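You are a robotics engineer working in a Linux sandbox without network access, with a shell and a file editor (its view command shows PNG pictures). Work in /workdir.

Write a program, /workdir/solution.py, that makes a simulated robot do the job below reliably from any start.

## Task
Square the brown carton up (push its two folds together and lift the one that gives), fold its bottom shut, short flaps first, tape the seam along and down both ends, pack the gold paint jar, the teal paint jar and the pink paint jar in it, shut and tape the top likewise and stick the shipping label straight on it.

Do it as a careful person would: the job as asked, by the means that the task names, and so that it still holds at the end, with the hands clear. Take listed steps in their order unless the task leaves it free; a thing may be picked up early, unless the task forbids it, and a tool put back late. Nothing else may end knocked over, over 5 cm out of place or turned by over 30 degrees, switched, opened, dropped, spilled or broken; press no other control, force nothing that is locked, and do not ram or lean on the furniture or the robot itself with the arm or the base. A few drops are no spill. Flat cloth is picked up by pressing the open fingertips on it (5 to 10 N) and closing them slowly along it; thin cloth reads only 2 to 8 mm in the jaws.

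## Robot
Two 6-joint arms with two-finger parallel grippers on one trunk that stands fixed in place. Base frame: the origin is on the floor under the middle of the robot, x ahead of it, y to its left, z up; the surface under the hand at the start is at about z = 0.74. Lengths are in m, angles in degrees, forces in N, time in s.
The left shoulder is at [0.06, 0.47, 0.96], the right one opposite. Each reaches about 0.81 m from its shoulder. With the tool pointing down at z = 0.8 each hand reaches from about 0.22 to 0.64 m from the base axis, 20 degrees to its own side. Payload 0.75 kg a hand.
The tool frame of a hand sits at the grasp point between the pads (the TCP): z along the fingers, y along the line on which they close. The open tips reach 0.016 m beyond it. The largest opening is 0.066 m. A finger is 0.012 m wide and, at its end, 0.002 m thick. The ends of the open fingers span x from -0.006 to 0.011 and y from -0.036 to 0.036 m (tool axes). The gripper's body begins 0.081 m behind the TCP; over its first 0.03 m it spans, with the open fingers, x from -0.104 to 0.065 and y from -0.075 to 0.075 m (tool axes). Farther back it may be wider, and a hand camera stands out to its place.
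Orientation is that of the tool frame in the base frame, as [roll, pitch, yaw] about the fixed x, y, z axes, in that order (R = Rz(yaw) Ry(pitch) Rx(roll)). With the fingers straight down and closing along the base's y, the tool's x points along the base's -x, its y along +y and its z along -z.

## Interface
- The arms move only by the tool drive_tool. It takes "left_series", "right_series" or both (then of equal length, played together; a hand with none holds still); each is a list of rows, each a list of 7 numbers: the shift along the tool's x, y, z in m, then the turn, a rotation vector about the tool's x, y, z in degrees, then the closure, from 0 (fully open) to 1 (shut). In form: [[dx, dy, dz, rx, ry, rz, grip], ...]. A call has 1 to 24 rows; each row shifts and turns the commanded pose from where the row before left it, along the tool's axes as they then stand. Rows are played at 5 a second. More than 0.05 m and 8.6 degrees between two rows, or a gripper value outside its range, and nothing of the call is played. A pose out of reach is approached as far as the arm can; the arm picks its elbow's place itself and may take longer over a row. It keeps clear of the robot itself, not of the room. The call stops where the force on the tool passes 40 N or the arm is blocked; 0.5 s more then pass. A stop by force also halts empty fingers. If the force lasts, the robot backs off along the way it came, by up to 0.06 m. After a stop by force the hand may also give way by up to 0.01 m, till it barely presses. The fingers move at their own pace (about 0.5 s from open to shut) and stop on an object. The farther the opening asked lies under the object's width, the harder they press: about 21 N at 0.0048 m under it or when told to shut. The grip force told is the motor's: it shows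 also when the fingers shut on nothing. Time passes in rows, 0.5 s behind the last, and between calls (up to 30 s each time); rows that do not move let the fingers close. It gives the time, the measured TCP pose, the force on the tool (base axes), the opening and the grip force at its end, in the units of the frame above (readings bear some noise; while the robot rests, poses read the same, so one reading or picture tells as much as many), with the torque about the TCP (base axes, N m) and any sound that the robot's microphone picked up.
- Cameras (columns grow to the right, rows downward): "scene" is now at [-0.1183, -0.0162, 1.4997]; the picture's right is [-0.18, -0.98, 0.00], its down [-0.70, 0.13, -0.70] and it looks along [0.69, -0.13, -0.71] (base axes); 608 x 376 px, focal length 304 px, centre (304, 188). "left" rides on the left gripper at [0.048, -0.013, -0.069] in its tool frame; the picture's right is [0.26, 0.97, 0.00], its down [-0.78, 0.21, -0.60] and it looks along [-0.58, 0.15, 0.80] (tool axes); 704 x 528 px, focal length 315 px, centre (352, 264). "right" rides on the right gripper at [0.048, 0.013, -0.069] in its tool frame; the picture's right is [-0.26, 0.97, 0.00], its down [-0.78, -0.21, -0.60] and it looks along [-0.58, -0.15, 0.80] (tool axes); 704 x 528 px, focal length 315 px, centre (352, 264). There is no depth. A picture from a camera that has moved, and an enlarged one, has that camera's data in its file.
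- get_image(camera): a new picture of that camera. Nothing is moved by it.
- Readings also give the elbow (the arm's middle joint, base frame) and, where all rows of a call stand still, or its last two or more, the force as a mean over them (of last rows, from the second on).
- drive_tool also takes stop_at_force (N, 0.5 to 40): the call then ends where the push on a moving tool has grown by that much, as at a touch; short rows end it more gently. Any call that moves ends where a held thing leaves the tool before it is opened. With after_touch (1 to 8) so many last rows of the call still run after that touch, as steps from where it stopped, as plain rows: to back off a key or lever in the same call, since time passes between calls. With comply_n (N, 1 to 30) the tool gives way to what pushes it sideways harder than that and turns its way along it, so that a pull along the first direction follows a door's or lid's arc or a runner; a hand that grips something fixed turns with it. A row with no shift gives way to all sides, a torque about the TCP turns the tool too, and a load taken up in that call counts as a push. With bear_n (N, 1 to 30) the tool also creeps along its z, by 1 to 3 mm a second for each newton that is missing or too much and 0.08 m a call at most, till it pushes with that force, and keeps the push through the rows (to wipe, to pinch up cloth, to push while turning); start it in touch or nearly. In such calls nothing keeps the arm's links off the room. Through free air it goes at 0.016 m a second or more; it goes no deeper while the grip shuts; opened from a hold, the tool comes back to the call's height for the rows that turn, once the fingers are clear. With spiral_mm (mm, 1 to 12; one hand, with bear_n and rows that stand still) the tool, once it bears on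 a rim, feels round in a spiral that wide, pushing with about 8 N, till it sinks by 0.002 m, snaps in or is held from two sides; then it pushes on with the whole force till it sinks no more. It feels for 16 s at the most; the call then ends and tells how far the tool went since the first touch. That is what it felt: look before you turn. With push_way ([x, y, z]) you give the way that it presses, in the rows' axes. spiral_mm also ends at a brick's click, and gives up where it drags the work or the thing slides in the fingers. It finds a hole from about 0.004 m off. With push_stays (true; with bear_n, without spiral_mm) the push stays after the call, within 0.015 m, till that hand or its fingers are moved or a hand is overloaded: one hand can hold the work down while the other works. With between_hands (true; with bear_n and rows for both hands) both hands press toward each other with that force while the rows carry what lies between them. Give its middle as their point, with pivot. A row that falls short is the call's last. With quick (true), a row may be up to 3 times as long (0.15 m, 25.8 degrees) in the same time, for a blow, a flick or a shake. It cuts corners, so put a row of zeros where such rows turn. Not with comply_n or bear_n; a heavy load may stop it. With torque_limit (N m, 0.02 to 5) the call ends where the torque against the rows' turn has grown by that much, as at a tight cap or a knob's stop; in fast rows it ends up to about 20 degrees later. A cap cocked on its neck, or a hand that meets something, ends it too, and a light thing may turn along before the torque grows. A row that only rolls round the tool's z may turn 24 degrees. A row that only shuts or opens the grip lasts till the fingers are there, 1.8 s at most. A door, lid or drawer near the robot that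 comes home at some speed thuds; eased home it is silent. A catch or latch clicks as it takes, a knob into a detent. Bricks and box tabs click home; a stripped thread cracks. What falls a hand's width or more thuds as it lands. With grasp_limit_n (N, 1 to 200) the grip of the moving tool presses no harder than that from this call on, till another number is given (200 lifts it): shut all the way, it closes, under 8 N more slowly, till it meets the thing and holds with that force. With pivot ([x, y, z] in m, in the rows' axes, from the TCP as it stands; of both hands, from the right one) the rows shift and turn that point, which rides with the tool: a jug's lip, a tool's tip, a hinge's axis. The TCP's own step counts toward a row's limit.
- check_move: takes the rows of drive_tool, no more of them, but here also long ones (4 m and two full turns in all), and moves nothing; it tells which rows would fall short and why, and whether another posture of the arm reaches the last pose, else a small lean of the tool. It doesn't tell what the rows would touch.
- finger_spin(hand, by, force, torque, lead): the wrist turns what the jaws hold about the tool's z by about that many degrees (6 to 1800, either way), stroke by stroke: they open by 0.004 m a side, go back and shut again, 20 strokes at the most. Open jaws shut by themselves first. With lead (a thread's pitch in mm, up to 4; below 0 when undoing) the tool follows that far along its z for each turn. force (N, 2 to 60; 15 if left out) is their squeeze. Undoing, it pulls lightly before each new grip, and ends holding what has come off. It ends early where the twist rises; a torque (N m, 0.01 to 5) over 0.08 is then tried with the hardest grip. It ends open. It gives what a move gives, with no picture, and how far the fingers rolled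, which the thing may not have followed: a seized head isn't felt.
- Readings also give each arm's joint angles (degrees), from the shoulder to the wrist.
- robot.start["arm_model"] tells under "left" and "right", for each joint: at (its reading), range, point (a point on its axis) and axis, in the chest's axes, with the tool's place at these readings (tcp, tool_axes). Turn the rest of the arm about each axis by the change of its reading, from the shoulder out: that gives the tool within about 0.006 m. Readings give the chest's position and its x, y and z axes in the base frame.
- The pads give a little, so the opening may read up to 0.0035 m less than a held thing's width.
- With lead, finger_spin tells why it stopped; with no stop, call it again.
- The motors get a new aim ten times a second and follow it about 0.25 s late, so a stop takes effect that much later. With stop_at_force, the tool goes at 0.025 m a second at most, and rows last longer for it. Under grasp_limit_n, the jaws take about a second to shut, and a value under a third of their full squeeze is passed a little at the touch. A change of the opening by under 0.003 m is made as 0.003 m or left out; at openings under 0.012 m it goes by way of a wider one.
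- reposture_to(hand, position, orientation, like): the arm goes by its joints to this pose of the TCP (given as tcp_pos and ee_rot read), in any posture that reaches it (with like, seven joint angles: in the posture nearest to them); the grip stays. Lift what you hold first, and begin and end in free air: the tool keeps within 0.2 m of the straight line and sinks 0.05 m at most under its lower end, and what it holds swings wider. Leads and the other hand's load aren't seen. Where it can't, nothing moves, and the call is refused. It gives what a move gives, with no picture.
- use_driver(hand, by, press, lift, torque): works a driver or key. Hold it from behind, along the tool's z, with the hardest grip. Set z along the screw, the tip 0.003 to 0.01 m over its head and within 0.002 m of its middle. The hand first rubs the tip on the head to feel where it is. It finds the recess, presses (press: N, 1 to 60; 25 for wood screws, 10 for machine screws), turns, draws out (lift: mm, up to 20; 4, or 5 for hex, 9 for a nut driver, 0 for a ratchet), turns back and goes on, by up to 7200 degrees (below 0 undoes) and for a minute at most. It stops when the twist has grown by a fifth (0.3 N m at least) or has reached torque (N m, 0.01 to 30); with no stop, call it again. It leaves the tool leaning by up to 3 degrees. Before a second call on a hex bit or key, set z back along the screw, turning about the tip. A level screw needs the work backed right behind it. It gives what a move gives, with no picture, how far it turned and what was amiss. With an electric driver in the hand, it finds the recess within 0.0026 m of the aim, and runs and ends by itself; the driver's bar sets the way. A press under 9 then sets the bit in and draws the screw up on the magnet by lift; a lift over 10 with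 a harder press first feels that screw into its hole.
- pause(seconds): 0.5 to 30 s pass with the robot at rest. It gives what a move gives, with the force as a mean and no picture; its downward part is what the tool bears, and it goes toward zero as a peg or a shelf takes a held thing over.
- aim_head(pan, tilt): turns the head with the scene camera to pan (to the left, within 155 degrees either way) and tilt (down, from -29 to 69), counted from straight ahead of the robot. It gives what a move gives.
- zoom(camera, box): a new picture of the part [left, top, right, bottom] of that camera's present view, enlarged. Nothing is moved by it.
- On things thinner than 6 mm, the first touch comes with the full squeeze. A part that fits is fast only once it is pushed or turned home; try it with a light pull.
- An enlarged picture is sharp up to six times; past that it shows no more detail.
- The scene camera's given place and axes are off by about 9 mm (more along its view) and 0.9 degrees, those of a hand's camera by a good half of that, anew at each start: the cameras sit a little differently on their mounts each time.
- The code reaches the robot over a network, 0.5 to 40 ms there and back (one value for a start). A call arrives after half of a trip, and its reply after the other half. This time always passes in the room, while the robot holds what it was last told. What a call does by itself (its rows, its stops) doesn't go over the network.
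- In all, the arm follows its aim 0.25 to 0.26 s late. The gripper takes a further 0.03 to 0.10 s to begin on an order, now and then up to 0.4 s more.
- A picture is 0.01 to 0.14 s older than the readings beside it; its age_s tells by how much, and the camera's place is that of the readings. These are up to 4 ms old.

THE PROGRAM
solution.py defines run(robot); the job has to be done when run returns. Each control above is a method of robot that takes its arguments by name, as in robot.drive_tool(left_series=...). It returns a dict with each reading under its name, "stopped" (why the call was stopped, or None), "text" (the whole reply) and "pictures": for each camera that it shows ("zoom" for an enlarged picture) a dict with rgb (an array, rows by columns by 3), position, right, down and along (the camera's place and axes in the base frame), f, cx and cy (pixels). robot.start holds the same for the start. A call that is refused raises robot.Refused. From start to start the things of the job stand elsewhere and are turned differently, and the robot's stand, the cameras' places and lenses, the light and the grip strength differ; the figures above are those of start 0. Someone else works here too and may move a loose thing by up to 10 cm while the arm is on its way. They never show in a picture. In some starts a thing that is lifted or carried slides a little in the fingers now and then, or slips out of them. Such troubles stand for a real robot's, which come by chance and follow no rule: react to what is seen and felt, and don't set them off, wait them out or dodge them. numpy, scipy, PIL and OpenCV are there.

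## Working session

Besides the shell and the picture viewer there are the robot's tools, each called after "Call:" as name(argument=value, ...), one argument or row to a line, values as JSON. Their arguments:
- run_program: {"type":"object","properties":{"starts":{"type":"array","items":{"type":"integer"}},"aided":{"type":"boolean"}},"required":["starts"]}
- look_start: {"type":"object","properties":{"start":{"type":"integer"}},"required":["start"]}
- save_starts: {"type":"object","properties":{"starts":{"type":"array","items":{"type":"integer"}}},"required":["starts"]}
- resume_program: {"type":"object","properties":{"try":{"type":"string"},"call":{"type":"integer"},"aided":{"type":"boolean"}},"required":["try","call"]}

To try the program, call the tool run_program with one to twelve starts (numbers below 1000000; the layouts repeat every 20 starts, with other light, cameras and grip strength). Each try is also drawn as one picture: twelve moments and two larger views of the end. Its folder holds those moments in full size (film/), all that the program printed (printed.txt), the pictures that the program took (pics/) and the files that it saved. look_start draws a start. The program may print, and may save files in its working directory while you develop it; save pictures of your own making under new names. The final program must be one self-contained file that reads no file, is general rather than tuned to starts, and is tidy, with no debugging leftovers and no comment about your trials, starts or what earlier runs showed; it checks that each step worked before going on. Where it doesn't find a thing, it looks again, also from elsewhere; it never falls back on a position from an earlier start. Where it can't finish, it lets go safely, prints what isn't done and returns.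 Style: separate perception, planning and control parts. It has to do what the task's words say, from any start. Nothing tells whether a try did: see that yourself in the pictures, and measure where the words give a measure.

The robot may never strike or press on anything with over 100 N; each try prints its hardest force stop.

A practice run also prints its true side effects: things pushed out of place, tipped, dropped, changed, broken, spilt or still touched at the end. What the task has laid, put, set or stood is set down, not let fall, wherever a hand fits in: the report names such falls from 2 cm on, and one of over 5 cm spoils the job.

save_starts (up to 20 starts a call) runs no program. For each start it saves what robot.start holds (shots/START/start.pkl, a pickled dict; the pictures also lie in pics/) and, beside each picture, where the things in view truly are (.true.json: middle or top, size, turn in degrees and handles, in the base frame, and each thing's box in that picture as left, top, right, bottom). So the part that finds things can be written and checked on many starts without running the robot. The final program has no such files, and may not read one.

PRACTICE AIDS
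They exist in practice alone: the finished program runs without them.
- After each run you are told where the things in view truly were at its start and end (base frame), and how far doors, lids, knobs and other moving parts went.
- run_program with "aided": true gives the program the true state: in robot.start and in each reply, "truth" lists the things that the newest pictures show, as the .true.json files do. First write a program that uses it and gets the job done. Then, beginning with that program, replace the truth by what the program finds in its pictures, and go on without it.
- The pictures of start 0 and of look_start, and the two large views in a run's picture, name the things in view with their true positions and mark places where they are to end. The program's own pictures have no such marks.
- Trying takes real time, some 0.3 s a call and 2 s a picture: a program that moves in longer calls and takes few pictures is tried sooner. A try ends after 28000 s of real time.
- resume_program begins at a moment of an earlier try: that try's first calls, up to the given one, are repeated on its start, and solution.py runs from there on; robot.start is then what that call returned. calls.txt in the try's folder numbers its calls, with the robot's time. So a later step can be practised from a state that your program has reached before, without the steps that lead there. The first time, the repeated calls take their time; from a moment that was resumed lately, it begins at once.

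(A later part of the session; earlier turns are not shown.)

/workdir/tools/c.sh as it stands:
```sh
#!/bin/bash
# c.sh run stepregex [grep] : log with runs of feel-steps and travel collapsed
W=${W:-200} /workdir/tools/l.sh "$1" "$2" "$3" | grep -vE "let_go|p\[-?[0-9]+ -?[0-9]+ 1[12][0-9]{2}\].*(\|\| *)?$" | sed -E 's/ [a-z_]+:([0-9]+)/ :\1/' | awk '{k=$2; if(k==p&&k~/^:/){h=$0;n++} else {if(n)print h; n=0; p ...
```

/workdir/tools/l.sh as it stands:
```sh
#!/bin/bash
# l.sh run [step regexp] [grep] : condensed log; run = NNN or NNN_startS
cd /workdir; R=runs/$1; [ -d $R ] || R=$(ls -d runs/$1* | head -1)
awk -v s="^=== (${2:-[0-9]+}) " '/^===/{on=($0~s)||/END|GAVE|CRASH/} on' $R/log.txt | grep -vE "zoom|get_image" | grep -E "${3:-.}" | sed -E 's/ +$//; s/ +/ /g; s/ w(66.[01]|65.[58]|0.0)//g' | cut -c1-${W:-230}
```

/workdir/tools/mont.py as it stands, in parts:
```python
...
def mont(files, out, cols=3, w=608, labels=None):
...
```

```bash
cd /workdir && for s in 22 27 29; do echo "--- $s"; tools/c.sh 102_start$s 5 | cut -c1-170 | head -32; done; echo "--- 25";  tools/c.sh 102_start25 10 | cut -c1-200
```

```text
--- 22
=== 5 stand the carton up (after call 138, t=227.3, real 364)
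>> saw carton [372 -219] h-12.9 roll-90 sk37.4 fl0 ERR [-5 1 1] h-0.5 sk-1.7
>> plan_standing C[304 47]h14 44.375 strain 0.29 (5s)
#141 :1676 |l p[192 825 1362] e[0 0 -1] F[-1 -1 -6] w65.9
#143 :1676 |l p[251 -107 861] e[-1 0 -1] F[-2 20 2] w65.9 || C[377 -220 802] hrt[-12 -90 0] sk39
#144 :1677 |l p[271 -100 845] e[-1 0 -3] F[3 -24 -4] w65.9
#147 :1680 |l p[286 -56 911] e[-2 0 -4] F[-1 0 -7] w2.2 || C[373 -178 845] hrt[-9 -76 -1] sk15
#148 :1683 |l p[300 156 992] e[1 0 7] F[9 -6 7] w2.2 || C[288 52 866] hrt[16 0 1] sk29 ftf=9
#149 :1683 |l p[299 158 991] e[0 -1 8] F[10 -8 12] w2.2 || C[295 56 867] hrt[20 1 2] sk33
#150 :1684 |l p[299 159 991] e[0 0 10] F[6 -3 17] w2.2 || C[295 56 867] hrt[21 1 2] sk33
#151 :1685 |l p[301 159 1034] e[2 0 -2] F[0 1 -6] || C[295 50 864] hrt[21 0 0] sk33
>> saw carton [347 90] h-8.8 roll-90 sk29.5 fl0 ERR [52 39 -55] h-29.4 sk-3.7
>> SAYS Trying to stand the carton up: the carton does not stand.
#157 !! left hand out of reach, approached as far as the arm can: row 4 (row 4: joint 5 at its end (1 is at the shoulder); short by 0.008 m and 0.0 degrees)
#158 !! left hand out of reach, approached as far as the arm can: row 1 (row 1: joint 5 at its end (1 is at the shoulder); short by 0.019 m and 1.0 degrees)
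#159 !! left hand out of reach, approached as far as the arm can: row 1 (row 1: joint 5 at its end (1 is at the shoulder); short by 0.022 m and 1.0 degrees)
#160 !! left hand out of reach, approached as far as the arm can: row 1 (row 1: joint 5 at its end (1 is at the shoulder); short by 0.025 m and 1.0 degrees)
>> SAYS Trying to let go: a hand could not reach its place.
#162 !! left hand out of reach, approached as far as the arm can: row 3 (row 3: joint 5 at its end (1 is at the shoulder); short by 0.012 m and 0.0 degrees)
#163 !! left hand out of reach, approached as far as the arm can: row 1 (row 1: joint 5 at its end (1 is at the shoulder); short by 0.021 m and 1.0 degrees)
#164 !! left hand out of reach, approached as far as the arm can: row 1 (row 1: joint 5 at its end (1 is at the shoulder); short by 0.03 m and 1.0 degrees)
#165 !! left hand out of reach, approached as far as the arm can: row 1 (row 1: joint 5 at its end (1 is at the shoulder); short by 0.034 m and 1.0 degrees)
>> SAYS Trying to let go: a hand could not reach its place.
#167 !! left hand out of reach, approached as far as the arm can: row 3 (row 3: joint 5 at its end (1 is at the shoulder); short by 0.012 m and 0.0 degrees)
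#168 !! left hand out of reach, approached as far as the arm can: row 1 (row 1: joint 5 at its end (1 is at the shoulder); short by 0.022 m and 1.0 degrees)
#169 !! left hand out of reach, approached as far as the arm can: row 1 (row 1: joint 5 at its end (1 is at the shoulder); short by 0.031 m and 1.0 degrees)
#170 !! left hand out of reach, approached as far as the arm can: row 1 (row 1: joint 5 at its end (1 is at the shoulder); short by 0.034 m and 1.0 degrees)
>> SAYS Trying to let go: a hand could not reach its place.
=== GAVE UP
--- 27
=== 5 stand the carton up (after call 144, t=233.9, real 396)
>> saw carton [346 -173] h-5.1 roll-90 sk34.0 fl0 ERR [0 1 1] h-0.8 sk-2.1
>> plan_standing C[332 45]h28 54.177 strain 0.47 (4s)
#147 :1676 |l p[188 824 1357] e[0 1 1] F[4 4 7]
#149 :1676 |l p[216 -75 868] e[-1 2 -1] F[-2 20 0] || C[347 -174 804] hrt[-4 -90 0] sk36
#150 :1677 |l p[232 -67 849] e[0 0 -3] F[2 -24 -3]
#153 :1680 |l p[249 -30 915] e[-1 0 1] F[0 3 -6] || C[367 -179 803] hrt[-7 -90 0] sk38
>> SAYS Trying to stand the carton up: the carton is not in the hand.
>> saw carton [366 -178] h-7.4 roll-90 sk36.2 fl0 ERR [0 1 1] h-0.3 sk-1.2
>> plan_standing C[330 47]h28 51.875 strain 0.65 (4s)
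#163 :1676 |l p[236 -80 864] e[-3 0 -1] F[-2 20 2] w65.6 || C[367 -179 803] hrt[-7 -90 0] sk38
#164 :1677 |l p[256 -70 849] e[0 0 -1] F[2 -24 -4] w65.6
#167 :1680 |l p[269 -32 913] e[-1 -1 -1] F[0 -2 -5] || C[381 -188 802] hrt[-11 -90 0] sk40
>> SAYS Trying to stand the carton up: the carton is not in the hand.
>> saw carton [381 -188] h-12.2 roll-90 sk37.4 fl0 ERR [0 0 2] h-0.9 sk-2.3
>> plan_standing C[321 47]h24 47.076 strain 0.19 (4s)
#177 :1676 |l p[260 -80 862] e[-1 -1 -1] F[0 -3 2] || C[381 -188 802] hrt[-11 -90 0] sk40
#178 :1677 |l p[278 -71 843] e[-2 1 -5] F[0 -8 3]
#179 :1678 |l p[281 -71 850] e[0 1 2] F[0 -6 -4]
#182 :1680 |l p[292 -33 916] e[0 0 0] F[-1 2 -6] w2.4 || C[378 -156 851] hrt[-6 -75 -3] sk9
#183 :1683 |l p[300 157 985] e[2 0 1] F[9 -8 -1] w2.4 || C[319 30 876] hrt[23 0 5] sk22 lbf=-5
#184 :1684 |l p[299 157 984] e[1 0 2] F[9 -6 5] w2.4 || C[319 31 876] hrt[23 0 5] sk22 lbf=-5
#186 :1684 |l p[299 157 982] e[1 0 5] F[4 -1 12] w2.4 || C[317 30 873] hrt[24 1 5] sk22 ftf=7 lbf=-5
#187 :1685 |l p[300 158 1033] e[2 1 0] F[-1 1 -6] || C[313 25 864] hrt[21 0 0] sk25
>> saw carton [313 25] h22.0 roll0 sk25.8 fl0 ERR [0 0 -1] h1.1 sk1.0
=== 19 END (after call 585, t=1156.6, real 2501)
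--- 29
=== 5 stand the carton up (after call 135, t=219.7, real 378)
>> saw carton [384 -158] h-7.1 roll-90 sk40.8 fl0 ERR [-3 2 1] h-0.4 sk-2.0
>> plan_standing C[345 74]h33 54.579 strain 0.08 (4s)
#138 :1676 |l p[190 822 1343] e[-1 0 -2] F[0 0 -2]
#140 :1676 |l p[255 -65 859] e[-2 1 -1] F[0 -3 3] || C[387 -161 799] hrt[-7 -90 0] sk43
#141 :1677 |l p[271 -54 844] e[-1 0 0] F[2 -18 -3]
#144 :1680 |l p[282 -12 916] e[-1 -1 3] F[-2 1 -5] || C[409 -163 799] hrt[-10 -90 0] sk43
>> SAYS Trying to stand the carton up: the carton is not in the hand.
>> saw carton [406 -161] h-10.1 roll-90 sk41.9 fl0 ERR [-4 1 1] h-0.0 sk-1.3
>> plan_standing C[345 55]h26 46.25 strain 0.76 (4s)
#154 :1676 |l p[279 -60 855] e[-1 0 -1] F[0 -3 3] w65.7 || C[409 -163 799] hrt[-10 -90 0] sk43
#155 :1677 |l p[298 -50 839] e[-1 1 -4] F[-1 -4 2] w65.7
#156 :1678 |l p[300 -52 845] e[0 -1 2] F[-2 10 -1] w65.7
#159 :1680 |l p[312 -13 916] e[-1 -1 1] F[1 -3 -7] w2.3 || C[396 -128 856] hrt[-7 -73 -5] sk16
#160 :1683 |l p[318 163 984] e[1 0 0] F[11 -8 0] w2.3 || C[328 57 872] hrt[23 3 0] sk29 lbf=-5
#161 :1684 |l p[318 164 982] e[1 0 0] F[7 -5 1] w2.3 || C[329 57 871] hrt[23 3 0] sk29 lbf=-5
#165 :1684 |l p[318 164 977] e[1 1 4] F[3 -1 11] w2.3 || C[329 58 867] hrt[23 3 0] sk29 lbf=-6
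#166 :1685 |l p[319 164 1028] e[2 1 0] F[-1 0 -5] || C[328 54 864] hrt[22 0 0] sk30
>> saw carton [325 55] h22.0 roll0 sk29.9 fl0 ERR [-3 1 -1] h0.4 sk0.2
=== GAVE UP
--- 25
=== 10 stand the carton on its bottom (after call 299, t=585.5, real 1058)
>> saw carton [455 -39] h7.4 roll-90 sk-3.4 fl0 ERR [46 1 -46] h-0.1 sk-2.3
>> plan_standing C[340 60]h10 45.0 strain 0.00 (1s)
#303 :1676 |l p[391 134 1074] e[1 -1 -1] F[-5 10 -3] w65.9 || C[409 -40 864] hrt[8 -180 0] sk-1 bbf=91 fbf=91 lbf=102 rbf=102
#304 :1676 |l p[300 58 880] e[0 0 -2] F[0 -2 3] w65.9
#305 :1677 |l p[317 58 863] e[-1 -1 -1] F[-4 9 3] w65.9 || C[416 -41 864] hrt[6 -180 0] sk-1 bbf=91 fbf=91 lbf=102 rbf=102
#308 :1680 |l p[331 78 898] e[0 -1 -1] F[1 -2 -6] || C[435 -42 864] hrt[2 -180 0] sk-1 bbf=91 fbf=91 lbf=101 rbf=102
>> SAYS Trying to stand the carton on its bottom: the carton is not in the hand.
#310 !! right hand out of reach, approached as far as the arm can: row 4 (row 4: joint 5 at its end (1 is at the shoulder); short by 0.01 m and 0.0 degrees)
#311 !! right hand out of reach, approached as far as the arm can: row 1 (row 1: joint 5 at its end (1 is at the shoulder); short by 0.021 m and 1.0 degrees)
#312 !! right hand out of reach, approached as far as the arm can: row 1 (row 1: joint 5 at its end (1 is at the shoulder); short by 0.024 m and 1.0 degrees)
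#313 !! right hand out of reach, approached as far as the arm can: row 1 (row 1: joint 5 at its end (1 is at the shoulder); short by 0.027 m and 1.0 degrees)
>> SAYS Trying to let go: a hand could not reach its place.
#315 !! right hand out of reach, approached as far as the arm can: row 3 (row 3: joint 5 at its end (1 is at the shoulder); short by 0.011 m and 0.0 degrees)
#316 !! right hand out of reach, approached as far as the arm can: row 1 (row 1: joint 5 at its end (1 is at the shoulder); short by 0.021 m and 1.0 degrees)
#317 !! right hand out of reach, approached as far as the arm can: row 1 (row 1: joint 5 at its end (1 is at the shoulder); short by 0.031 m and 1.0 degrees)
#318 !! right hand out of reach, approached as far as the arm can: row 1 (row 1: joint 5 at its end (1 is at the shoulder); short by 0.034 m and 1.0 degrees)
>> SAYS Trying to let go: a hand could not reach its place.
#320 !! right hand out of reach, approached as far as the arm can: row 3 (row 3: joint 5 at its end (1 is at the shoulder); short by 0.011 m and 0.0 degrees)
#321 !! right hand out of reach, approached as far as the arm can: row 1 (row 1: joint 5 at its end (1 is at the shoulder); short by 0.021 m and 1.0 degrees)
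#322 !! right hand out of reach, approached as far as the arm can: row 1 (row 1: joint 5 at its end (1 is at the shoulder); short by 0.03 m and 1.0 degrees)
#323 !! right hand out of reach, approached as far as the arm can: row 1 (row 1: joint 5 at its end (1 is at the shoulder); short by 0.034 m and 1.0 degrees)
>> SAYS Trying to let go: a hand could not reach its place.
=== GAVE UP
```

```bash
cd /workdir && ls runs/102_start29/pics | sed -n '20,40p' | tr '\n' ' '; grep -n "zoom" runs/102_start29/log.txt | sed -n '12,20p'; cat tools/mont.py
```

```text
018_zoom.png 020_zoom.json 020_zoom.png 023_zoom.json 023_zoom.png 028_left.json 028_left.png 039_zoom.json 039_zoom.png 043_left.json 043_left.png 053_zoom.json 053_zoom.png 057_left.json 057_left.png 068_zoom.json 068_zoom.png 073_zoom.json 073_zoom.png 104_zoom.json 104_zoom.png 142:#143 carton_stayed:1485 zoom scene
149:#152 find:1469 zoom scene
156:#158 carton_stayed:1485 zoom scene
166:#170 find:1469 zoom scene
169:#172 find:1469 zoom scene
176:#177 carton_stayed:1485 zoom scene
183:#187 find:1469 zoom scene
186:#189 find:1469 zoom scene
192:#195 carton_stayed:1485 zoom scene
import sys, cv2, numpy as np
def mont(files, out, cols=3, w=608, labels=None):
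    ims=[]
    for i,f in enumerate(files):
        im=cv2.imread(f) if isinstance(f,str) else f
        if im is None: continue
        s=w/im.shape[1]
        im=cv2.resize(im,None,fx=s,fy=s,interpolation=cv2.INTER_AREA if s<1 else cv2.INTER_CUBIC)
        lab=labels[i] if labels else ('/'.join(f.split('/')[-3:]) if isinstance(f,str) else str(i))
        cv2.putText(im,lab,(4,14),cv2.FONT_HERSHEY_SIMPLEX,0.45,(0,255,255),1)
        ims.append(im)
    h=max(i.shape[0] for i in ims)
    ims=[np.pad(i,((0,h-i.shape[0]),(0,w-i.shape[1]),(0,0))) for i in ims]
    while len(ims)%cols: ims.append(np.zeros_like(ims[0]))
    cv2.imwrite(out,np.vstack([np.hstack(ims[i:i+cols]) for i in range(0,len(ims),cols)]))
if __name__=='__main__':
    mont(sys.argv[4:],sys.argv[1],int(sys.argv[2]),int(sys.argv[3]))
```

```bash
cd /workdir && python3 - <<'EOF'
import cv2,numpy as np,sys
sys.path.insert(0,'tools')
from mont import mont
fs=['runs/102_start29/pics/143_zoom.png','runs/102_start29/pics/158_zoom.png','runs/102_start27/pics/152_zoom.png','runs/102_start27/pics/181_zoom.png']
ims=[]
for f in fs:
    im=cv2.imread(f); ims.append(np.uint8(255*(im[60:376,100:450]/255.)**0.6))
mont(ims,'/tmp/m.png',2,640)
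EOF
```

```text
[ WARN:0@0.012] global loadsave.cpp:275 findDecoder imread_('runs/102_start29/pics/143_zoom.png'): can't open/read file: check file path/integrity
Traceback (most recent call last):
  File "<stdin>", line 7, in <module>
TypeError: 'NoneType' object is not subscriptable
```

View /tmp/m.png

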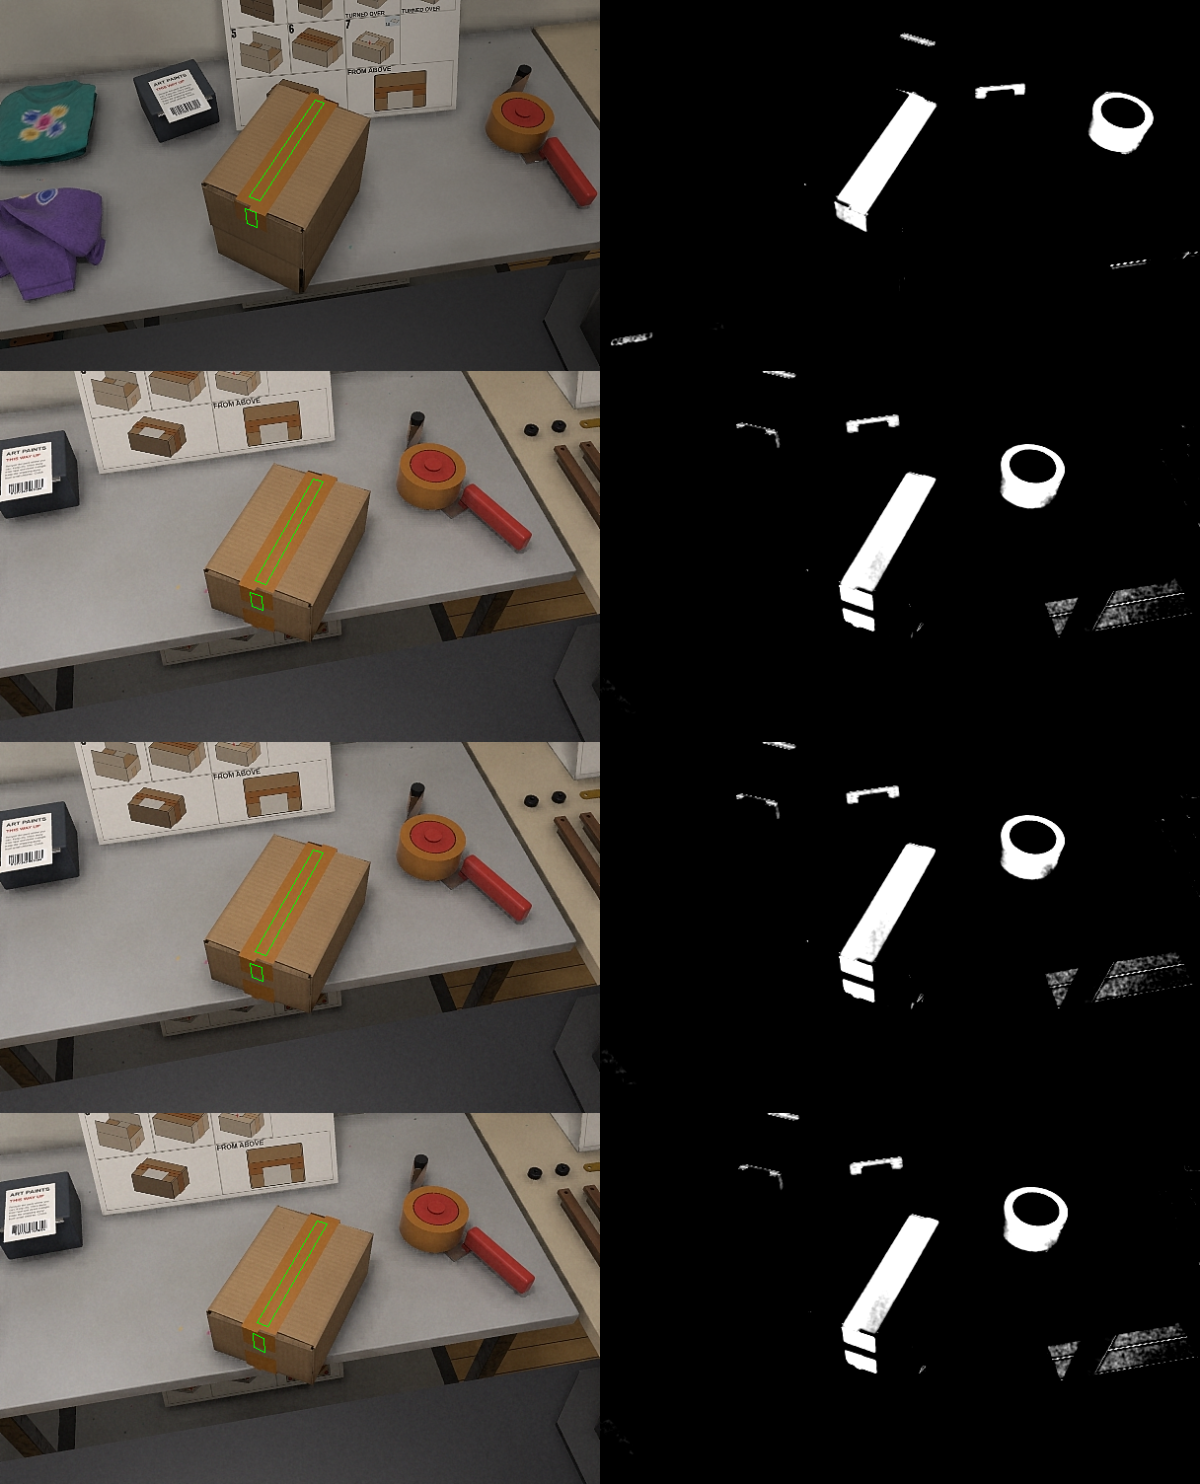

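```bash
cd /workdir && ls runs/102_start29/pics/*.png | sed 's/.*\///' | tr '\n' ' '; echo; ls runs/102_start27/pics/*.png | sed 's/.*\///' | head -30 | tr '\n' ' '; ls runs/102_start29 runs/102_start29/film
```

```text
000_left.png 000_right.png 000_scene.png 006_scene.png 008_scene.png 010_scene.png 012_scene.png 014_scene.png 016_scene.png 018_zoom.png 020_zoom.png 023_zoom.png 028_left.png 039_zoom.png 043_left.png 053_zoom.png 057_left.png 068_zoom.png 073_zoom.png 104_zoom.png 111_zoom.png 160_zoom.png 162_zoom.png 169_zoom.png 179_zoom.png 186_zoom.png 199_zoom.png 201_zoom.png 207_zoom.png 218_zoom.png 220_zoom.png 227_zoom.png 239_zoom.png 245_zoom.png 253_zoom.png 256_zoom.png 261_zoom.png 272_zoom.png 277_zoom.png 286_zoom.png 288_scene.png 290_zoom.png 295_zoom.png 304_zoom.png 312_zoom.png 338_zoom.png 340_zoom.png 345_zoom.png 354_zoom.png 356_zoom.png 361_zoom.png 369_zoom.png 379_zoom.png 404_zoom.png 406_scene.png 
000_left.png 000_right.png 000_scene.png 006_scene.png 008_scene.png 010_scene.png 012_scene.png 014_scene.png 016_scene.png 018_zoom.png 020_zoom.png 023_zoom.png 028_left.png 039_zoom.png 044_left.png 055_zoom.png 060_left.png 071_zoom.png 073_zoom.png 078_zoom.png 112_zoom.png 119_zoom.png 170_zoom.png 172_zoom.png 179_zoom.png 189_zoom.png 195_zoom.png 205_zoom.png 212_zoom.png 223_zoom.png runs/102_start29:
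calls.txt
film
film.png
grips.pkl
log.txt
pics
printed.txt
seen.pkl
solution.py
st_0.pkl
st_1.pkl
st_2.pkl
st_3.pkl
st_4.pkl
st_5.pkl
st_6.pkl
st_7.pkl
st_8.pkl
truth.pkl

runs/102_start29/film:
00_0s.png
01_18s.png
02_38s.png
03_83s.png
04_127s.png
05_178s.png
06_232s.png
07_349s.png
08_474s.png
09_619s.png
10_690s.png
11_739s.png
```

```bash
cd /workdir && python3 - <<'EOF'
import cv2,numpy as np,sys
sys.path.insert(0,'tools')
from mont import mont
fs=['runs/102_start29/pics/169_zoom.png','runs/102_start29/pics/186_zoom.png','runs/102_start27/pics/179_zoom.png','runs/102_start27/pics/212_zoom.png']
ims=[]
for f in fs:
    im=cv2.imread(f); ims.append(np.uint8(255*(im[100:376,100:450]/255.)**0.6))
mont(ims,'/tmp/m.png',2,600)
EOF
```

```text
(no output)
```

View /tmp/m.png

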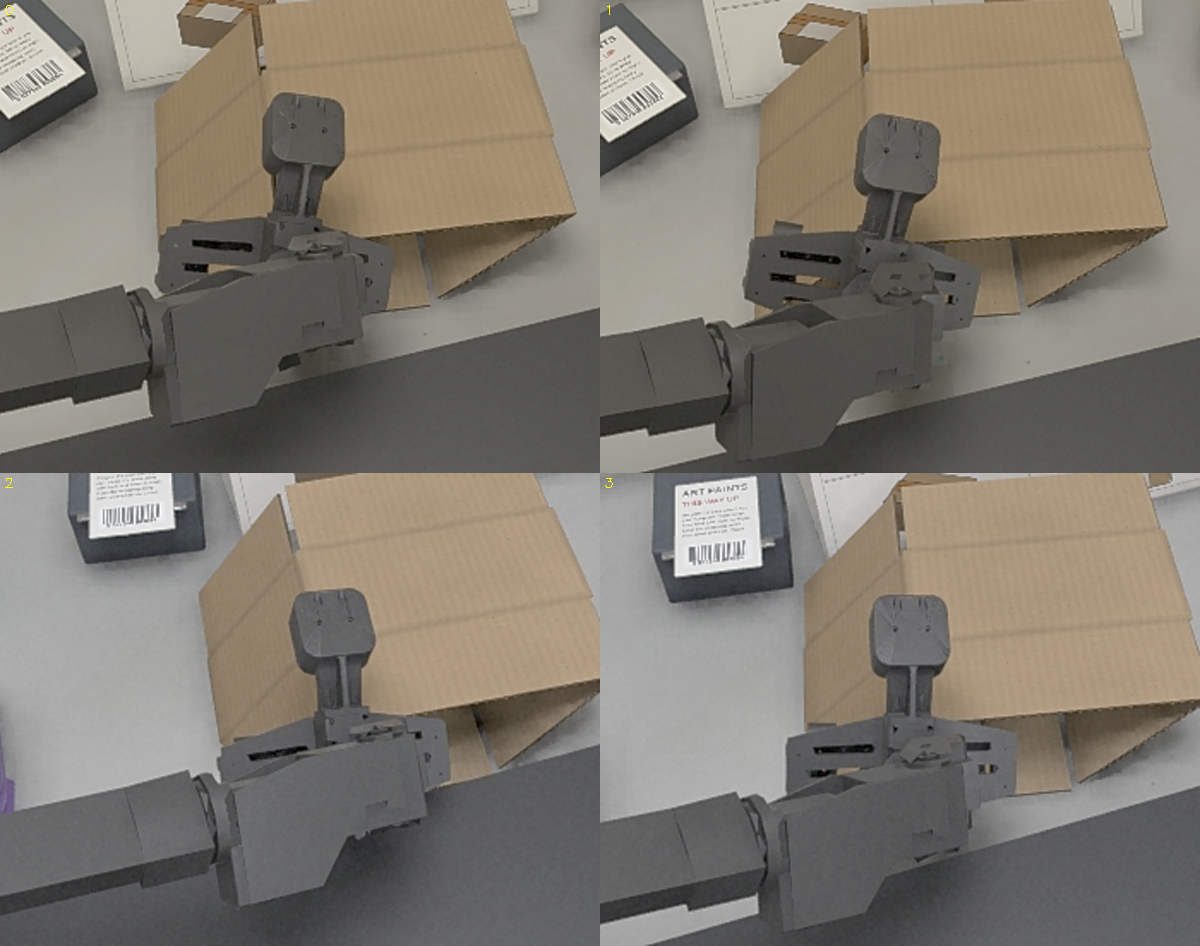

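```bash
cd /workdir && for s in 20 21 22 23 24 25 26 27 28 29; do echo "--- 099 $s"; W=150 tools/l.sh 099_start$s 6 | grep -E "saw carton|plan_st|SAYS|\|\| C" | sed -E 's/ F\[[^]]*\]//; s/ (stand_up|held)//' | head -7; done 2>/dev/null | cut -c1-130 | head -60; grep -n "def standing_up" -A12 runs/099_start25/solution.py
```

```text
--- 099 20
>> saw carton [348 -155] h-9.9 roll-90 sk33.6 fl0 ERR [0 1 1] h-0.7 sk-2.2
>> plan_standing C[337 47]h38 63.0 strain 0.91 (1s)
#163:1596 |l p[228 -56 856] e[-3 -1 -2] w65.9 || C[346 -161 790] hrt[-14 -90 0] sk51
#164:1597 |l p[242 -46 838] e[-2 0 -1] w65.9 || C[351 -162 783] hrt[-20 -90 0] sk58
>> SAYS Trying to stand the carton up: the carton was moved.
#167 let_go:1829 |l p[242 -46 841] e[1 0 2] w65.9 |r p[370 -630 1259] e[-1 0 0] F[-5 6 -9] || C[351 -162 784] hrt[-20 -90 0] sk58
>> saw carton [351 -160] h-20.4 roll-90 sk56.9 fl0 ERR [0 1 1] h-0.1 sk-1.1
--- 099 21
>> saw carton [420 -182] h-11.6 roll-90 sk37.0 fl0 ERR [-1 3 1] h-0.6 sk-2.2
>> plan_standing C[352 70]h25 42.0 strain 0.00 (1s)
#137:1596 |l p[296 -81 892] e[-1 0 -2] w65.9 || C[421 -186 802] hrt[-11 -90 0] sk39
#142:1600 |l p[331 -27 915] e[-1 -1 -2] w2.3 || C[408 -147 854] hrt[-11 -76 -6] sk12
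#143:1602 |l p[331 178 978] e[1 0 -3] w2.3 || C[346 64 871] hrt[20 0 2] sk24 lbf=-5
#144:1603 |l p[331 178 975] e[1 0 -3] w2.3 || C[346 64 869] hrt[20 0 3] sk24 lbf=-5
#145:1603 |l p[330 179 973] e[1 0 -1] w2.3 || C[349 66 869] hrt[23 1 3] sk27 lbf=-4
--- 099 22
--- 099 23
>> saw carton [385 -69] h-13.6 roll-90 sk35.5 fl0 ERR [-1 -4 1] h0.0 sk-1.6
>> plan_standing C[345 10]h34 51.75 strain 0.05 (1s)
#143:1596 |l p[267 34 859] e[-2 -1 1] || C[381 -61 791] hrt[-19 -90 0] sk51 bbf=3
#144:1597 |l p[282 41 842] e[-5 -2 0] || C[382 -63 781] hrt[-20 -90 0] sk61
#145:1598 |l p[285 42 840] e[-2 -1 -2] || C[382 -63 780] hrt[-20 -90 0] sk60
>> SAYS Trying to stand the carton up: the carton was moved.
#148 let_go:1829 |l p[285 43 840] e[0 1 -2] |r p[387 -679 1289] e[-1 0 -1] F[-5 4 -8] || C[381 -63 781] hrt[-20 -90 0] sk61
--- 099 24
--- 099 25
>> saw carton [424 -160] h-4.5 roll-90 sk41.9 fl0 ERR [0 -1 1] h-0.6 sk-1.5
>> plan_standing C[356 55]h25 44.25 strain 0.13 (1s)
#174:1596 |l p[289 -77 888] e[0 0 -1] w65.9 || C[423 -159 799] hrt[-4 -90 0] sk43
#179:1600 |l p[322 -19 914] e[-1 -1 -1] w2.3 || C[426 -128 848] hrt[0 -75 -3] sk14
#180:1602 |l p[331 162 987] e[-1 -1 5] w2.3 || C[345 53 868] hrt[26 1 3] sk29 lbf=-3
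#181:1604 |l p[333 164 1036] e[1 0 0] w65.9 || C[347 49 864] hrt[28 0 0] sk30
>> saw carton [347 48] h28.4 roll0 sk30.2 fl0 ERR [1 -1 -1] h0.9 sk0.8
--- 099 26
--- 099 27
>> saw carton [374 -171] h-11.9 roll-90 sk38.9 fl0 ERR [0 0 1] h-0.9 sk-1.8
>> plan_standing C[326 62]h32 55.5 strain 1.46 (1s)
#133:1596 |l p[253 -71 852] e[-2 2 0] || C[374 -171 801] hrt[-11 -90 0] sk41
#137:1600 |l p[279 -16 911] e[-1 0 1] || C[395 -187 800] hrt[-5 -90 0] sk42
>> SAYS Trying to stand the carton up: the carton is not in the hand.
>> saw carton [396 -187] h-5.9 roll-90 sk41.1 fl0 ERR [0 0 0] h-0.5 sk-1.1
>> plan_standing C[356 25]h24 40.5 strain 3.51 (1s)
--- 099 28
>> saw carton [390 -73] h-9.1 roll-90 sk38.5 fl0 ERR [0 -2 1] h-0.3 sk-1.6
>> plan_standing C[345 25]h34 54.75 strain 0.02 (1s)
#111:1596 |l p[267 20 853] e[0 1 0] w65.6 || C[391 -72 801] hrt[-9 -90 0] sk40
#115:1600 |l p[293 55 909] e[0 0 -1] || C[456 -90 799] hrt[3 -90 0] sk43
>> SAYS Trying to stand the carton up: the carton is not in the hand.
>> saw carton [456 -91] h2.1 roll-90 sk42.2 fl0 ERR [0 -1 1] h-0.5 sk-0.9
>> plan_standing C[352 25]h26 44.25 strain 0.07 (1s)
--- 099 29
>> saw carton [371 -172] h-14.6 roll-90 sk41.1 fl0 ERR [-4 2 0] h-0.4 sk-0.9
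>> plan_standing C[345 70]h32 53.25 strain 0.17 (1s)
#126:1596 |l p[256 -69 850] e[0 1 1] || C[375 -174 800] hrt[-14 -90 0] sk42
#130:1600 |l p[286 -14 910] e[0 -1 -1] w2.3 || C[378 -136 850] hrt[-9 -73 -2] sk18
#131:1602 |l p[301 174 988] e[0 -1 3] w2.3 || C[324 63 870] hrt[28 2 3] sk27 lbf=-4
#132:1603 |l p[301 174 988] e[0 0 6] w2.3 || C[324 64 870] hrt[28 2 3] sk27 lbf=-4
#133:1604 |l p[302 174 1036] e[1 0 0] || C[323 58 864] hrt[27 0 0] sk29
746:def standing_up(lying, standing, slant):
747-    """The left hand's ways to the lying carton's near flap and round with it. Its grip takes out some skew."""
748-    def grip(carton, out, back=0.0):
749-        return pinch(carton, "left", out, back, slant=slant, aside=0.058 - 0.011 / cos(slant), deep=0.03)
750-
751-    cartons = turning(lying.but(skew=min(lying.skew, HELD_SKEW)), standing)
752-    return ([Pose(grip(lying, 0, back).p, grip(cartons[0], 0).R) for back in (0.06, 0.035, 0)],
753-            [grip(carton, 1.5 * k).shifted(0, 0, up) for k, (carton, up) in
754-             enumerate(zip(cartons, (0.01, 0.025, 0.03, 0.03, 0.03, 0.03, 0.022)))])
755-
756-
757-def turning(first, last, count=6):
758-    return [first.toward(last, k / count) for k in range(count + 1)]
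```

```bash
cd /workdir && for s in 23 24 25 26 28; do echo "--- 102 $s"; W=150 tools/l.sh 102_start$s 5 | grep -E "saw carton|plan_st|SAYS|\|\| C" | sed -E 's/ F\[[^]]*\]//; s/ (stand_up|held)//' | head -8; done | cut -c1-130; for s in 24 27; do echo "--- 102 $s second"; W=150 tools/l.sh 102_start$s 10 | grep -E "saw carton|plan_st|SAYS|\|\| C" | sed -E 's/ F\[[^]]*\]//; s/ (stand_up|held)//; s/ [bflr]bf=[0-9]+//g' | head -8; done | cut -c1-130
```

```text
--- 102 23
>> saw carton [389 -58] h-12.5 roll-90 sk37.0 fl0 ERR [-2 -3 1] h-0.2 sk-1.4
>> plan_standing C[349 10]h31 47.5 strain 0.08 (1s)
#174:1676 |l p[466 293 1126] e[-1 2 3] || C[390 -54 803] hrt[-12 -90 0] sk38
#175:1676 |l p[268 53 864] e[-1 0 0] || C[390 -56 801] hrt[-13 -90 0] sk41
#176:1677 |l p[287 59 848] e[-1 -1 -1] || C[392 -56 800] hrt[-13 -90 0] sk41
#179:1680 |l p[300 68 913] e[-1 -1 -2] w2.4 || C[393 -41 856] hrt[-7 -74 -4] sk13
#180:1683 |l p[313 116 983] e[1 1 -2] w2.4 || C[350 6 883] hrt[28 2 3] sk25 lbf=-5
#181:1684 |l p[313 117 980] e[1 1 -2] w2.4 || C[351 7 880] hrt[29 2 3] sk25 lbf=-5
--- 102 24
>> saw carton [351 -135] h0.9 roll-90 sk35.1 fl0 ERR [-1 0 2] h-0.5 sk-2.8
>> plan_standing C[337 32]h31 55.625 strain 0.34 (4s)
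#142:1676 |l p[210 -57 869] e[-3 -2 1] || C[352 -135 803] hrt[1 -90 0] sk38
#146:1680 |l p[241 -11 912] e[-2 -1 -2] w2.2 || C[353 -115 846] hrt[0 -75 -2] sk17
#147:1683 |l p[299 139 1000] e[1 0 12] w2.2 || C[332 14 881] hrt[21 -10 5] sk17 ftf=13 lbf=-9
#148:1685 |l p[299 140 1041] e[1 1 -1] || C[327 22 864] hrt[25 0 0] sk22
>> saw carton [327 21] h25.8 roll0 sk23.1 fl0 ERR [1 0 -1] h0.6 sk1.0
--- 102 25
>> saw carton [410 -162] h-3.9 roll-90 sk39.2 fl0 ERR [-1 -1 1] h-0.7 sk-1.9
>> plan_standing C[337 55]h24 46.25 strain 0.01 (1s)
#146:1676 |l p[274 -73 861] e[-1 0 1] w65.9 || C[411 -161 800] hrt[-3 -90 0] sk41
#150:1680 |l p[305 -21 914] e[-1 0 -1] w2.3 || C[414 -127 845] hrt[0 -76 -2] sk15
#151:1683 |l p[316 164 992] e[0 -1 8] w2.3 || C[330 57 869] hrt[29 0 4] sk33
#152:1684 |l p[316 164 991] e[1 0 10] w2.3 || C[330 57 869] hrt[29 0 4] sk33 lbf=-3
#153:1685 |l p[317 166 1036] e[2 1 -1] w65.9 || C[334 49 864] hrt[29 0 0] sk33
>> saw carton [334 47] h29.5 roll0 sk34.0 fl0 ERR [1 -2 -1] h0.8 sk1.1
--- 102 26
>> saw carton [404 -169] h-8.0 roll-90 sk36.6 fl0 ERR [-2 4 1] h-0.7 sk-1.7
>> plan_standing C[334 40]h20 44.375 strain 0.05 (1s)
#144:1676 |l p[273 -67 863] e[-2 0 0] || C[406 -173 803] hrt[-7 -90 0] sk38
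#148:1680 |l p[307 -24 914] e[-1 -1 -2] w2.2 || C[387 -148 851] hrt[-9 -74 -4] sk15
#149:1683 |l p[318 151 979] e[1 0 -4] w2.2 || C[318 24 874] hrt[14 0 6] sk24 lbf=-5
#150:1684 |l p[318 151 979] e[0 1 -2] w2.2 || C[317 24 873] hrt[14 0 6] sk24 lbf=-6
#152:1684 |l p[318 151 979] e[0 0 2] w2.2 || C[318 24 873] hrt[14 1 6] sk24 lbf=-6
#153:1684 |l p[319 151 978] e[1 1 4] w2.2 || C[319 24 872] hrt[15 1 6] sk24 lbf=-7
--- 102 28
>> saw carton [399 -71] h-11.4 roll-90 sk35.1 fl0 ERR [0 -1 1] h-0.2 sk-1.5
>> plan_standing C[356 2]h31 45.0 strain 0.00 (1s)
#123:1676 |l p[484 317 1136] e[-1 2 2] || C[399 -70 804] hrt[-11 -90 0] sk37
#128:1680 |l p[310 54 914] e[0 0 -2] w2.4 || C[392 -73 850] hrt[-8 -76 -4] sk13
#129:1683 |l p[321 109 986] e[0 0 2] w2.4 || C[343 -5 869] hrt[30 -1 3] sk27 lbf=-4
#130:1684 |l p[320 109 985] e[0 0 4] w2.4 || C[344 -4 868] hrt[31 0 3] sk28 lbf=-4
#131:1684 |l p[320 109 984] e[0 1 5] w2.4 || C[345 -3 868] hrt[32 0 3] sk30 lbf=-4
#132:1684 |l p[320 109 984] e[0 1 7] w2.4 || C[346 -3 868] hrt[32 0 3] sk30 lbf=-4
--- 102 24 second
>> saw carton [406 -180] h2.5 roll-90 sk1.5 fl0 ERR [1 -1 0] h0.2 sk-0.9
>> plan_standing C[310 38]h14 45.0 strain 0.01 (1s)
#297:1676 |l p[432 106 1103] e[-1 -3 0] || C[405 -179 819] hrt[2 -90 0] sk2
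#298:1676 |l p[257 -76 882] e[-2 0 -1] || C[404 -179 819] hrt[2 -90 0] sk2
#302:1680 |l p[290 -38 897] e[-1 1 -2] w2.2 || C[385 -149 849] hrt[1 -75 -1] sk2
#303:1683 |l p[301 159 910] e[0 0 -2] w2.2 || C[313 32 813] hrt[14 -1 5] sk2 ltf=-6
#304:1684 |l p[301 159 909] e[0 0 -1] w2.2 || C[314 31 812] hrt[14 -1 5] sk2 ltf=-6
#305:1684 |l p[301 159 907] e[0 0 -1] w2.2 || C[315 31 810] hrt[14 -1 5] sk2 ltf=-6
--- 102 27 second
>> saw carton [408 -38] h2.5 roll-90 sk-4.9 fl0 ERR [1 -6 0] h-0.7 sk-5.0
>> plan_standing C[306 30]h-2 45.0 strain 0.22 (5s)
#340:1676 |l p[330 115 1063] e[2 -1 -1] || C[407 -32 819] hrt[3 -90 0] sk0
#345:1680 |l p[296 86 896] e[-1 1 -3] w2.4 || C[404 -24 869] hrt[7 -76 9] sk0
#346:1683 |l p[332 152 911] e[1 0 -1] w2.4 || C[341 21 802] hrt[9 -4 3] sk0 ltf=-6
#347:1684 |l p[332 151 909] e[1 0 0] w2.4 || C[341 20 799] hrt[9 -4 2] sk0 ltf=-6
#348:1684 |l p[333 152 908] e[2 0 1] w2.4 || C[343 21 797] hrt[10 -3 1] sk0 ltf=-7
#349:1684 |l p[333 152 908] e[2 0 3] w2.4 || C[343 21 796] hrt[10 -3 1] sk0 ltf=-8
```

```bash
cd /workdir && for s in 25 24 27; do echo "--- $s"; tools/c.sh 102_start$s 9 | sed -E 's/ [bflr]bf=[0-9]+//g' | cut -c1-190; done
```

```text
--- 25
=== 9 tip the carton on its side (after call 265, t=517.9, real 954)
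>> saw carton [371 -94] h52.6 roll-180 sk-3.4 fl0 ERR [0 -1 -1] h0.5 sk-2.4
>> plan_hug C[411 -40]h4 {'left': np.float64(49.5), 'right': np.float64(42.0)} strain 0.00 (11s)
#270 :1727 |l p[234 2 979] e[0 0 -1] F[0 -2 3] w65.9 |r p[506 -200 980] e[0 -1 0] F[4 0 4] w65.9 || C[370 -93 864] hrt[52 -180 0] sk-1
#271 :1727 |l p[232 4 948] e[-1 0 -1] F[0 -2 3] w65.9 |r p[503 -201 948] e[0 -1 0] F[4 0 3] w65.9
#272 :1728 |l p[251 -10 868] e[0 -1 -1] F[-1 10 3] w65.9 |r p[486 -188 866] e[0 -1 -1] F[15 4 -5] w65.9
#275 :1732 |l p[252 -12 868] e[-1 -1 0] F[-2 11 3] w65.9 |r p[484 -186 867] e[0 -1 -1] F[14 3 -5] w65.9
#289 :1732 |l p[270 -32 867] e[-7 -2 -2] F[-8 18 3] w65.9 |r p[466 -174 867] e[7 -7 0] F[19 -1 -6] w65.9 || C[378 -102 865] hrt[55 -180 0] sk-1
#290 :1734 |l p[270 -35 867] e[-10 -3 -2] F[-10 20 4] w65.9 |r p[467 -175 868] e[11 -11 1] F[21 -3 -5] w65.9 || C[378 -105 865] hrt[55 -180 -1] sk-1
#291 :1736 |l p[362 40 893] e[8 0 -11] F[-16 24 2] w65.9 |r p[453 -191 899] e[14 -29 -3] r[-1 -3 -2] F[-3 -25 2] w65.7 || C[406 -78 883] hrt[23 -155 0] sk-1 btf=4
#292 :1736 |l p[423 86 825] e[13 16 -7] F[-11 18 4] w65.9 |r p[427 -171 835] e[4 -21 4] F[-4 -18 11] w65.9 || C[413 -41 864] hrt[8 -180 0] sk-1
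#293 :1737 |l p[414 127 830] e[8 4 -2] F[11 -6 -6] w65.9 |r p[419 -208 830] e[-8 -5 -1] F[12 4 -6] w65.9 || C[409 -40 864] hrt[7 -180 0] sk-1
#294 :1738 |l p[414 136 923] e[9 3 -1] F[-1 0 -7] w65.9 |r p[420 -219 922] e[-8 -5 -1] F[-1 1 -6] w65.9 || C[409 -40 864] hrt[7 -180 0] sk-1
>> saw carton [455 -39] h7.8 roll-90 sk-3.4 fl0 ERR [46 1 -46] h0.3 sk-2.3
=== GAVE UP
--- 24
=== 9 tip the carton on its side (after call 261, t=513.2, real 904)
>> saw carton [358 -98] h50.0 roll-180 sk1.5 fl0 ERR [1 0 -1] h0.8 sk-0.9
>> plan_hug C[403 -179]h3 {'left': np.float64(46.62295527032377), 'right': np.float64(41.93887132539922)} strain 0.01 (21s)
#266 :1727 |l p[226 5 983] e[1 0 3] F[0 -2 4] |r p[488 -210 982] e[1 -1 2] F[3 -1 4] || C[357 -97 864] hrt[49 -180 0] sk2
#267 :1727 |l p[226 6 950] e[1 -1 1] F[0 -2 4] |r p[485 -210 948] e[1 -1 1] F[3 -1 4]
#268 :1728 |l p[242 -7 869] e[0 0 1] F[-1 11 3] |r p[468 -197 864] e[1 -1 -3] F[14 3 -5]
#271 :1732 |l p[244 -8 869] e[0 0 0] F[-1 11 3] |r p[466 -196 865] e[0 -1 -3] F[13 2 -6]
#283 :1732 |l p[260 -25 867] e[-4 0 -1] F[-6 14 3] |r p[450 -182 865] e[4 -5 -2] F[16 1 -6] || C[365 -96 864] hrt[45 -180 0] sk2
#284 :1734 |l p[260 -28 865] e[-7 0 -3] F[-9 19 3] |r p[451 -183 865] e[8 -8 -2] F[18 -2 -6] || C[366 -97 864] hrt[45 -180 0] sk2
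#285 :1736 |l p[349 -34 891] e[4 6 -12] F[-15 25 0] |r p[433 -272 900] e[5 -18 -2] F[-5 -15 2] || C[393 -153 888] hrt[18 -125 7] sk2
#286 :1736 |l p[421 -54 823] e[19 11 -9] F[-18 28 4] |r p[411 -308 827] e[-2 -14 -4] F[-11 -15 4] || C[408 -181 825] hrt[2 -90 3] sk2
#287 :1737 |l p[405 -14 831] e[5 -4 0] F[13 -10 -6] |r p[412 -347 829] e[-3 0 -2] F[-12 1 3] || C[405 -179 819] hrt[2 -90 0] sk2
#288 :1738 |l p[404 -2 923] e[5 -2 0] F[-2 0 -5] |r p[412 -356 920] e[-4 1 -2] F[-2 1 -6]
>> saw carton [406 -180] h2.2 roll-90 sk1.5 fl0 ERR [1 -1 0] h-0.1 sk-0.9
=== GAVE UP
--- 27
=== 9 tip the carton on its side (after call 301, t=586.5, real 1079)
>> saw carton [369 -90] h57.1 roll-180 sk-4.9 fl0 ERR [2 2 -1] h0.5 sk-5.0
>> plan_hug C[411 -30]h4 {'left': np.float64(50.25), 'right': np.float64(44.25)} strain 0.00 (12s)
#306 :1727 |l p[225 -6 982] e[0 0 2] F[0 -2 4] |r p[514 -184 981] e[3 1 1] F[3 1 4] || C[367 -91 864] hrt[57 -180 0] sk0
#307 :1727 |l p[224 -4 951] e[0 0 2] F[0 -3 4] |r p[510 -185 947] e[2 1 -1] F[3 0 3]
#308 :1728 |l p[242 -16 869] e[-2 0 0] F[0 13 3] |r p[491 -175 866] e[1 -1 -2] F[15 2 -5]
#311 :1732 |l p[243 -17 869] e[-2 -1 0] F[-1 14 3] |r p[489 -173 866] e[1 -1 -1] F[14 4 -4]
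#326 :1732 |l p[266 -36 866] e[-6 -1 -3] F[-7 20 3] |r p[466 -157 867] e[5 -2 -1] F[18 1 -5]
#327 :1734 |l p[266 -39 866] e[-10 -2 -3] F[-8 21 3] |r p[467 -158 868] e[9 -5 0] F[20 0 -5] || C[370 -94 864] hrt[58 -180 0] sk0
#328 :1736 |l p[359 44 896] e[7 0 -8] r[2 0 -2] F[-17 25 2] |r p[462 -188 899] e[21 -37 -4] r[-1 -2 -3] F[0 -27 1] w65.6 || C[394 -81 886] hrt[24 -150 0] sk0
#329 :1736 |l p[425 97 826] e[15 20 -6] F[-14 21 4] |r p[426 -161 828] e[2 -24 -4] F[-6 -19 5] || C[401 -35 842] hrt[2 -105 0] sk0 btf=4
#330 :1737 |l p[414 137 830] e[9 6 -2] F[13 -7 -7] |r p[419 -196 830] e[-8 -5 -1] F[12 5 -7] || C[408 -32 819] hrt[3 -90 0] sk0
#331 :1738 |l p[414 146 923] e[9 5 -2] F[-1 -1 -7] |r p[420 -206 922] e[-8 -5 -2] F[-1 0 -7] || C[408 -32 818] hrt[3 -90 0] sk0
>> saw carton [408 -39] h2.5 roll-90 sk-4.9 fl0 ERR [1 -7 0] h-0.7 sk-5.0
=== 19 END (after call 585, t=1156.6, real 2501)
```

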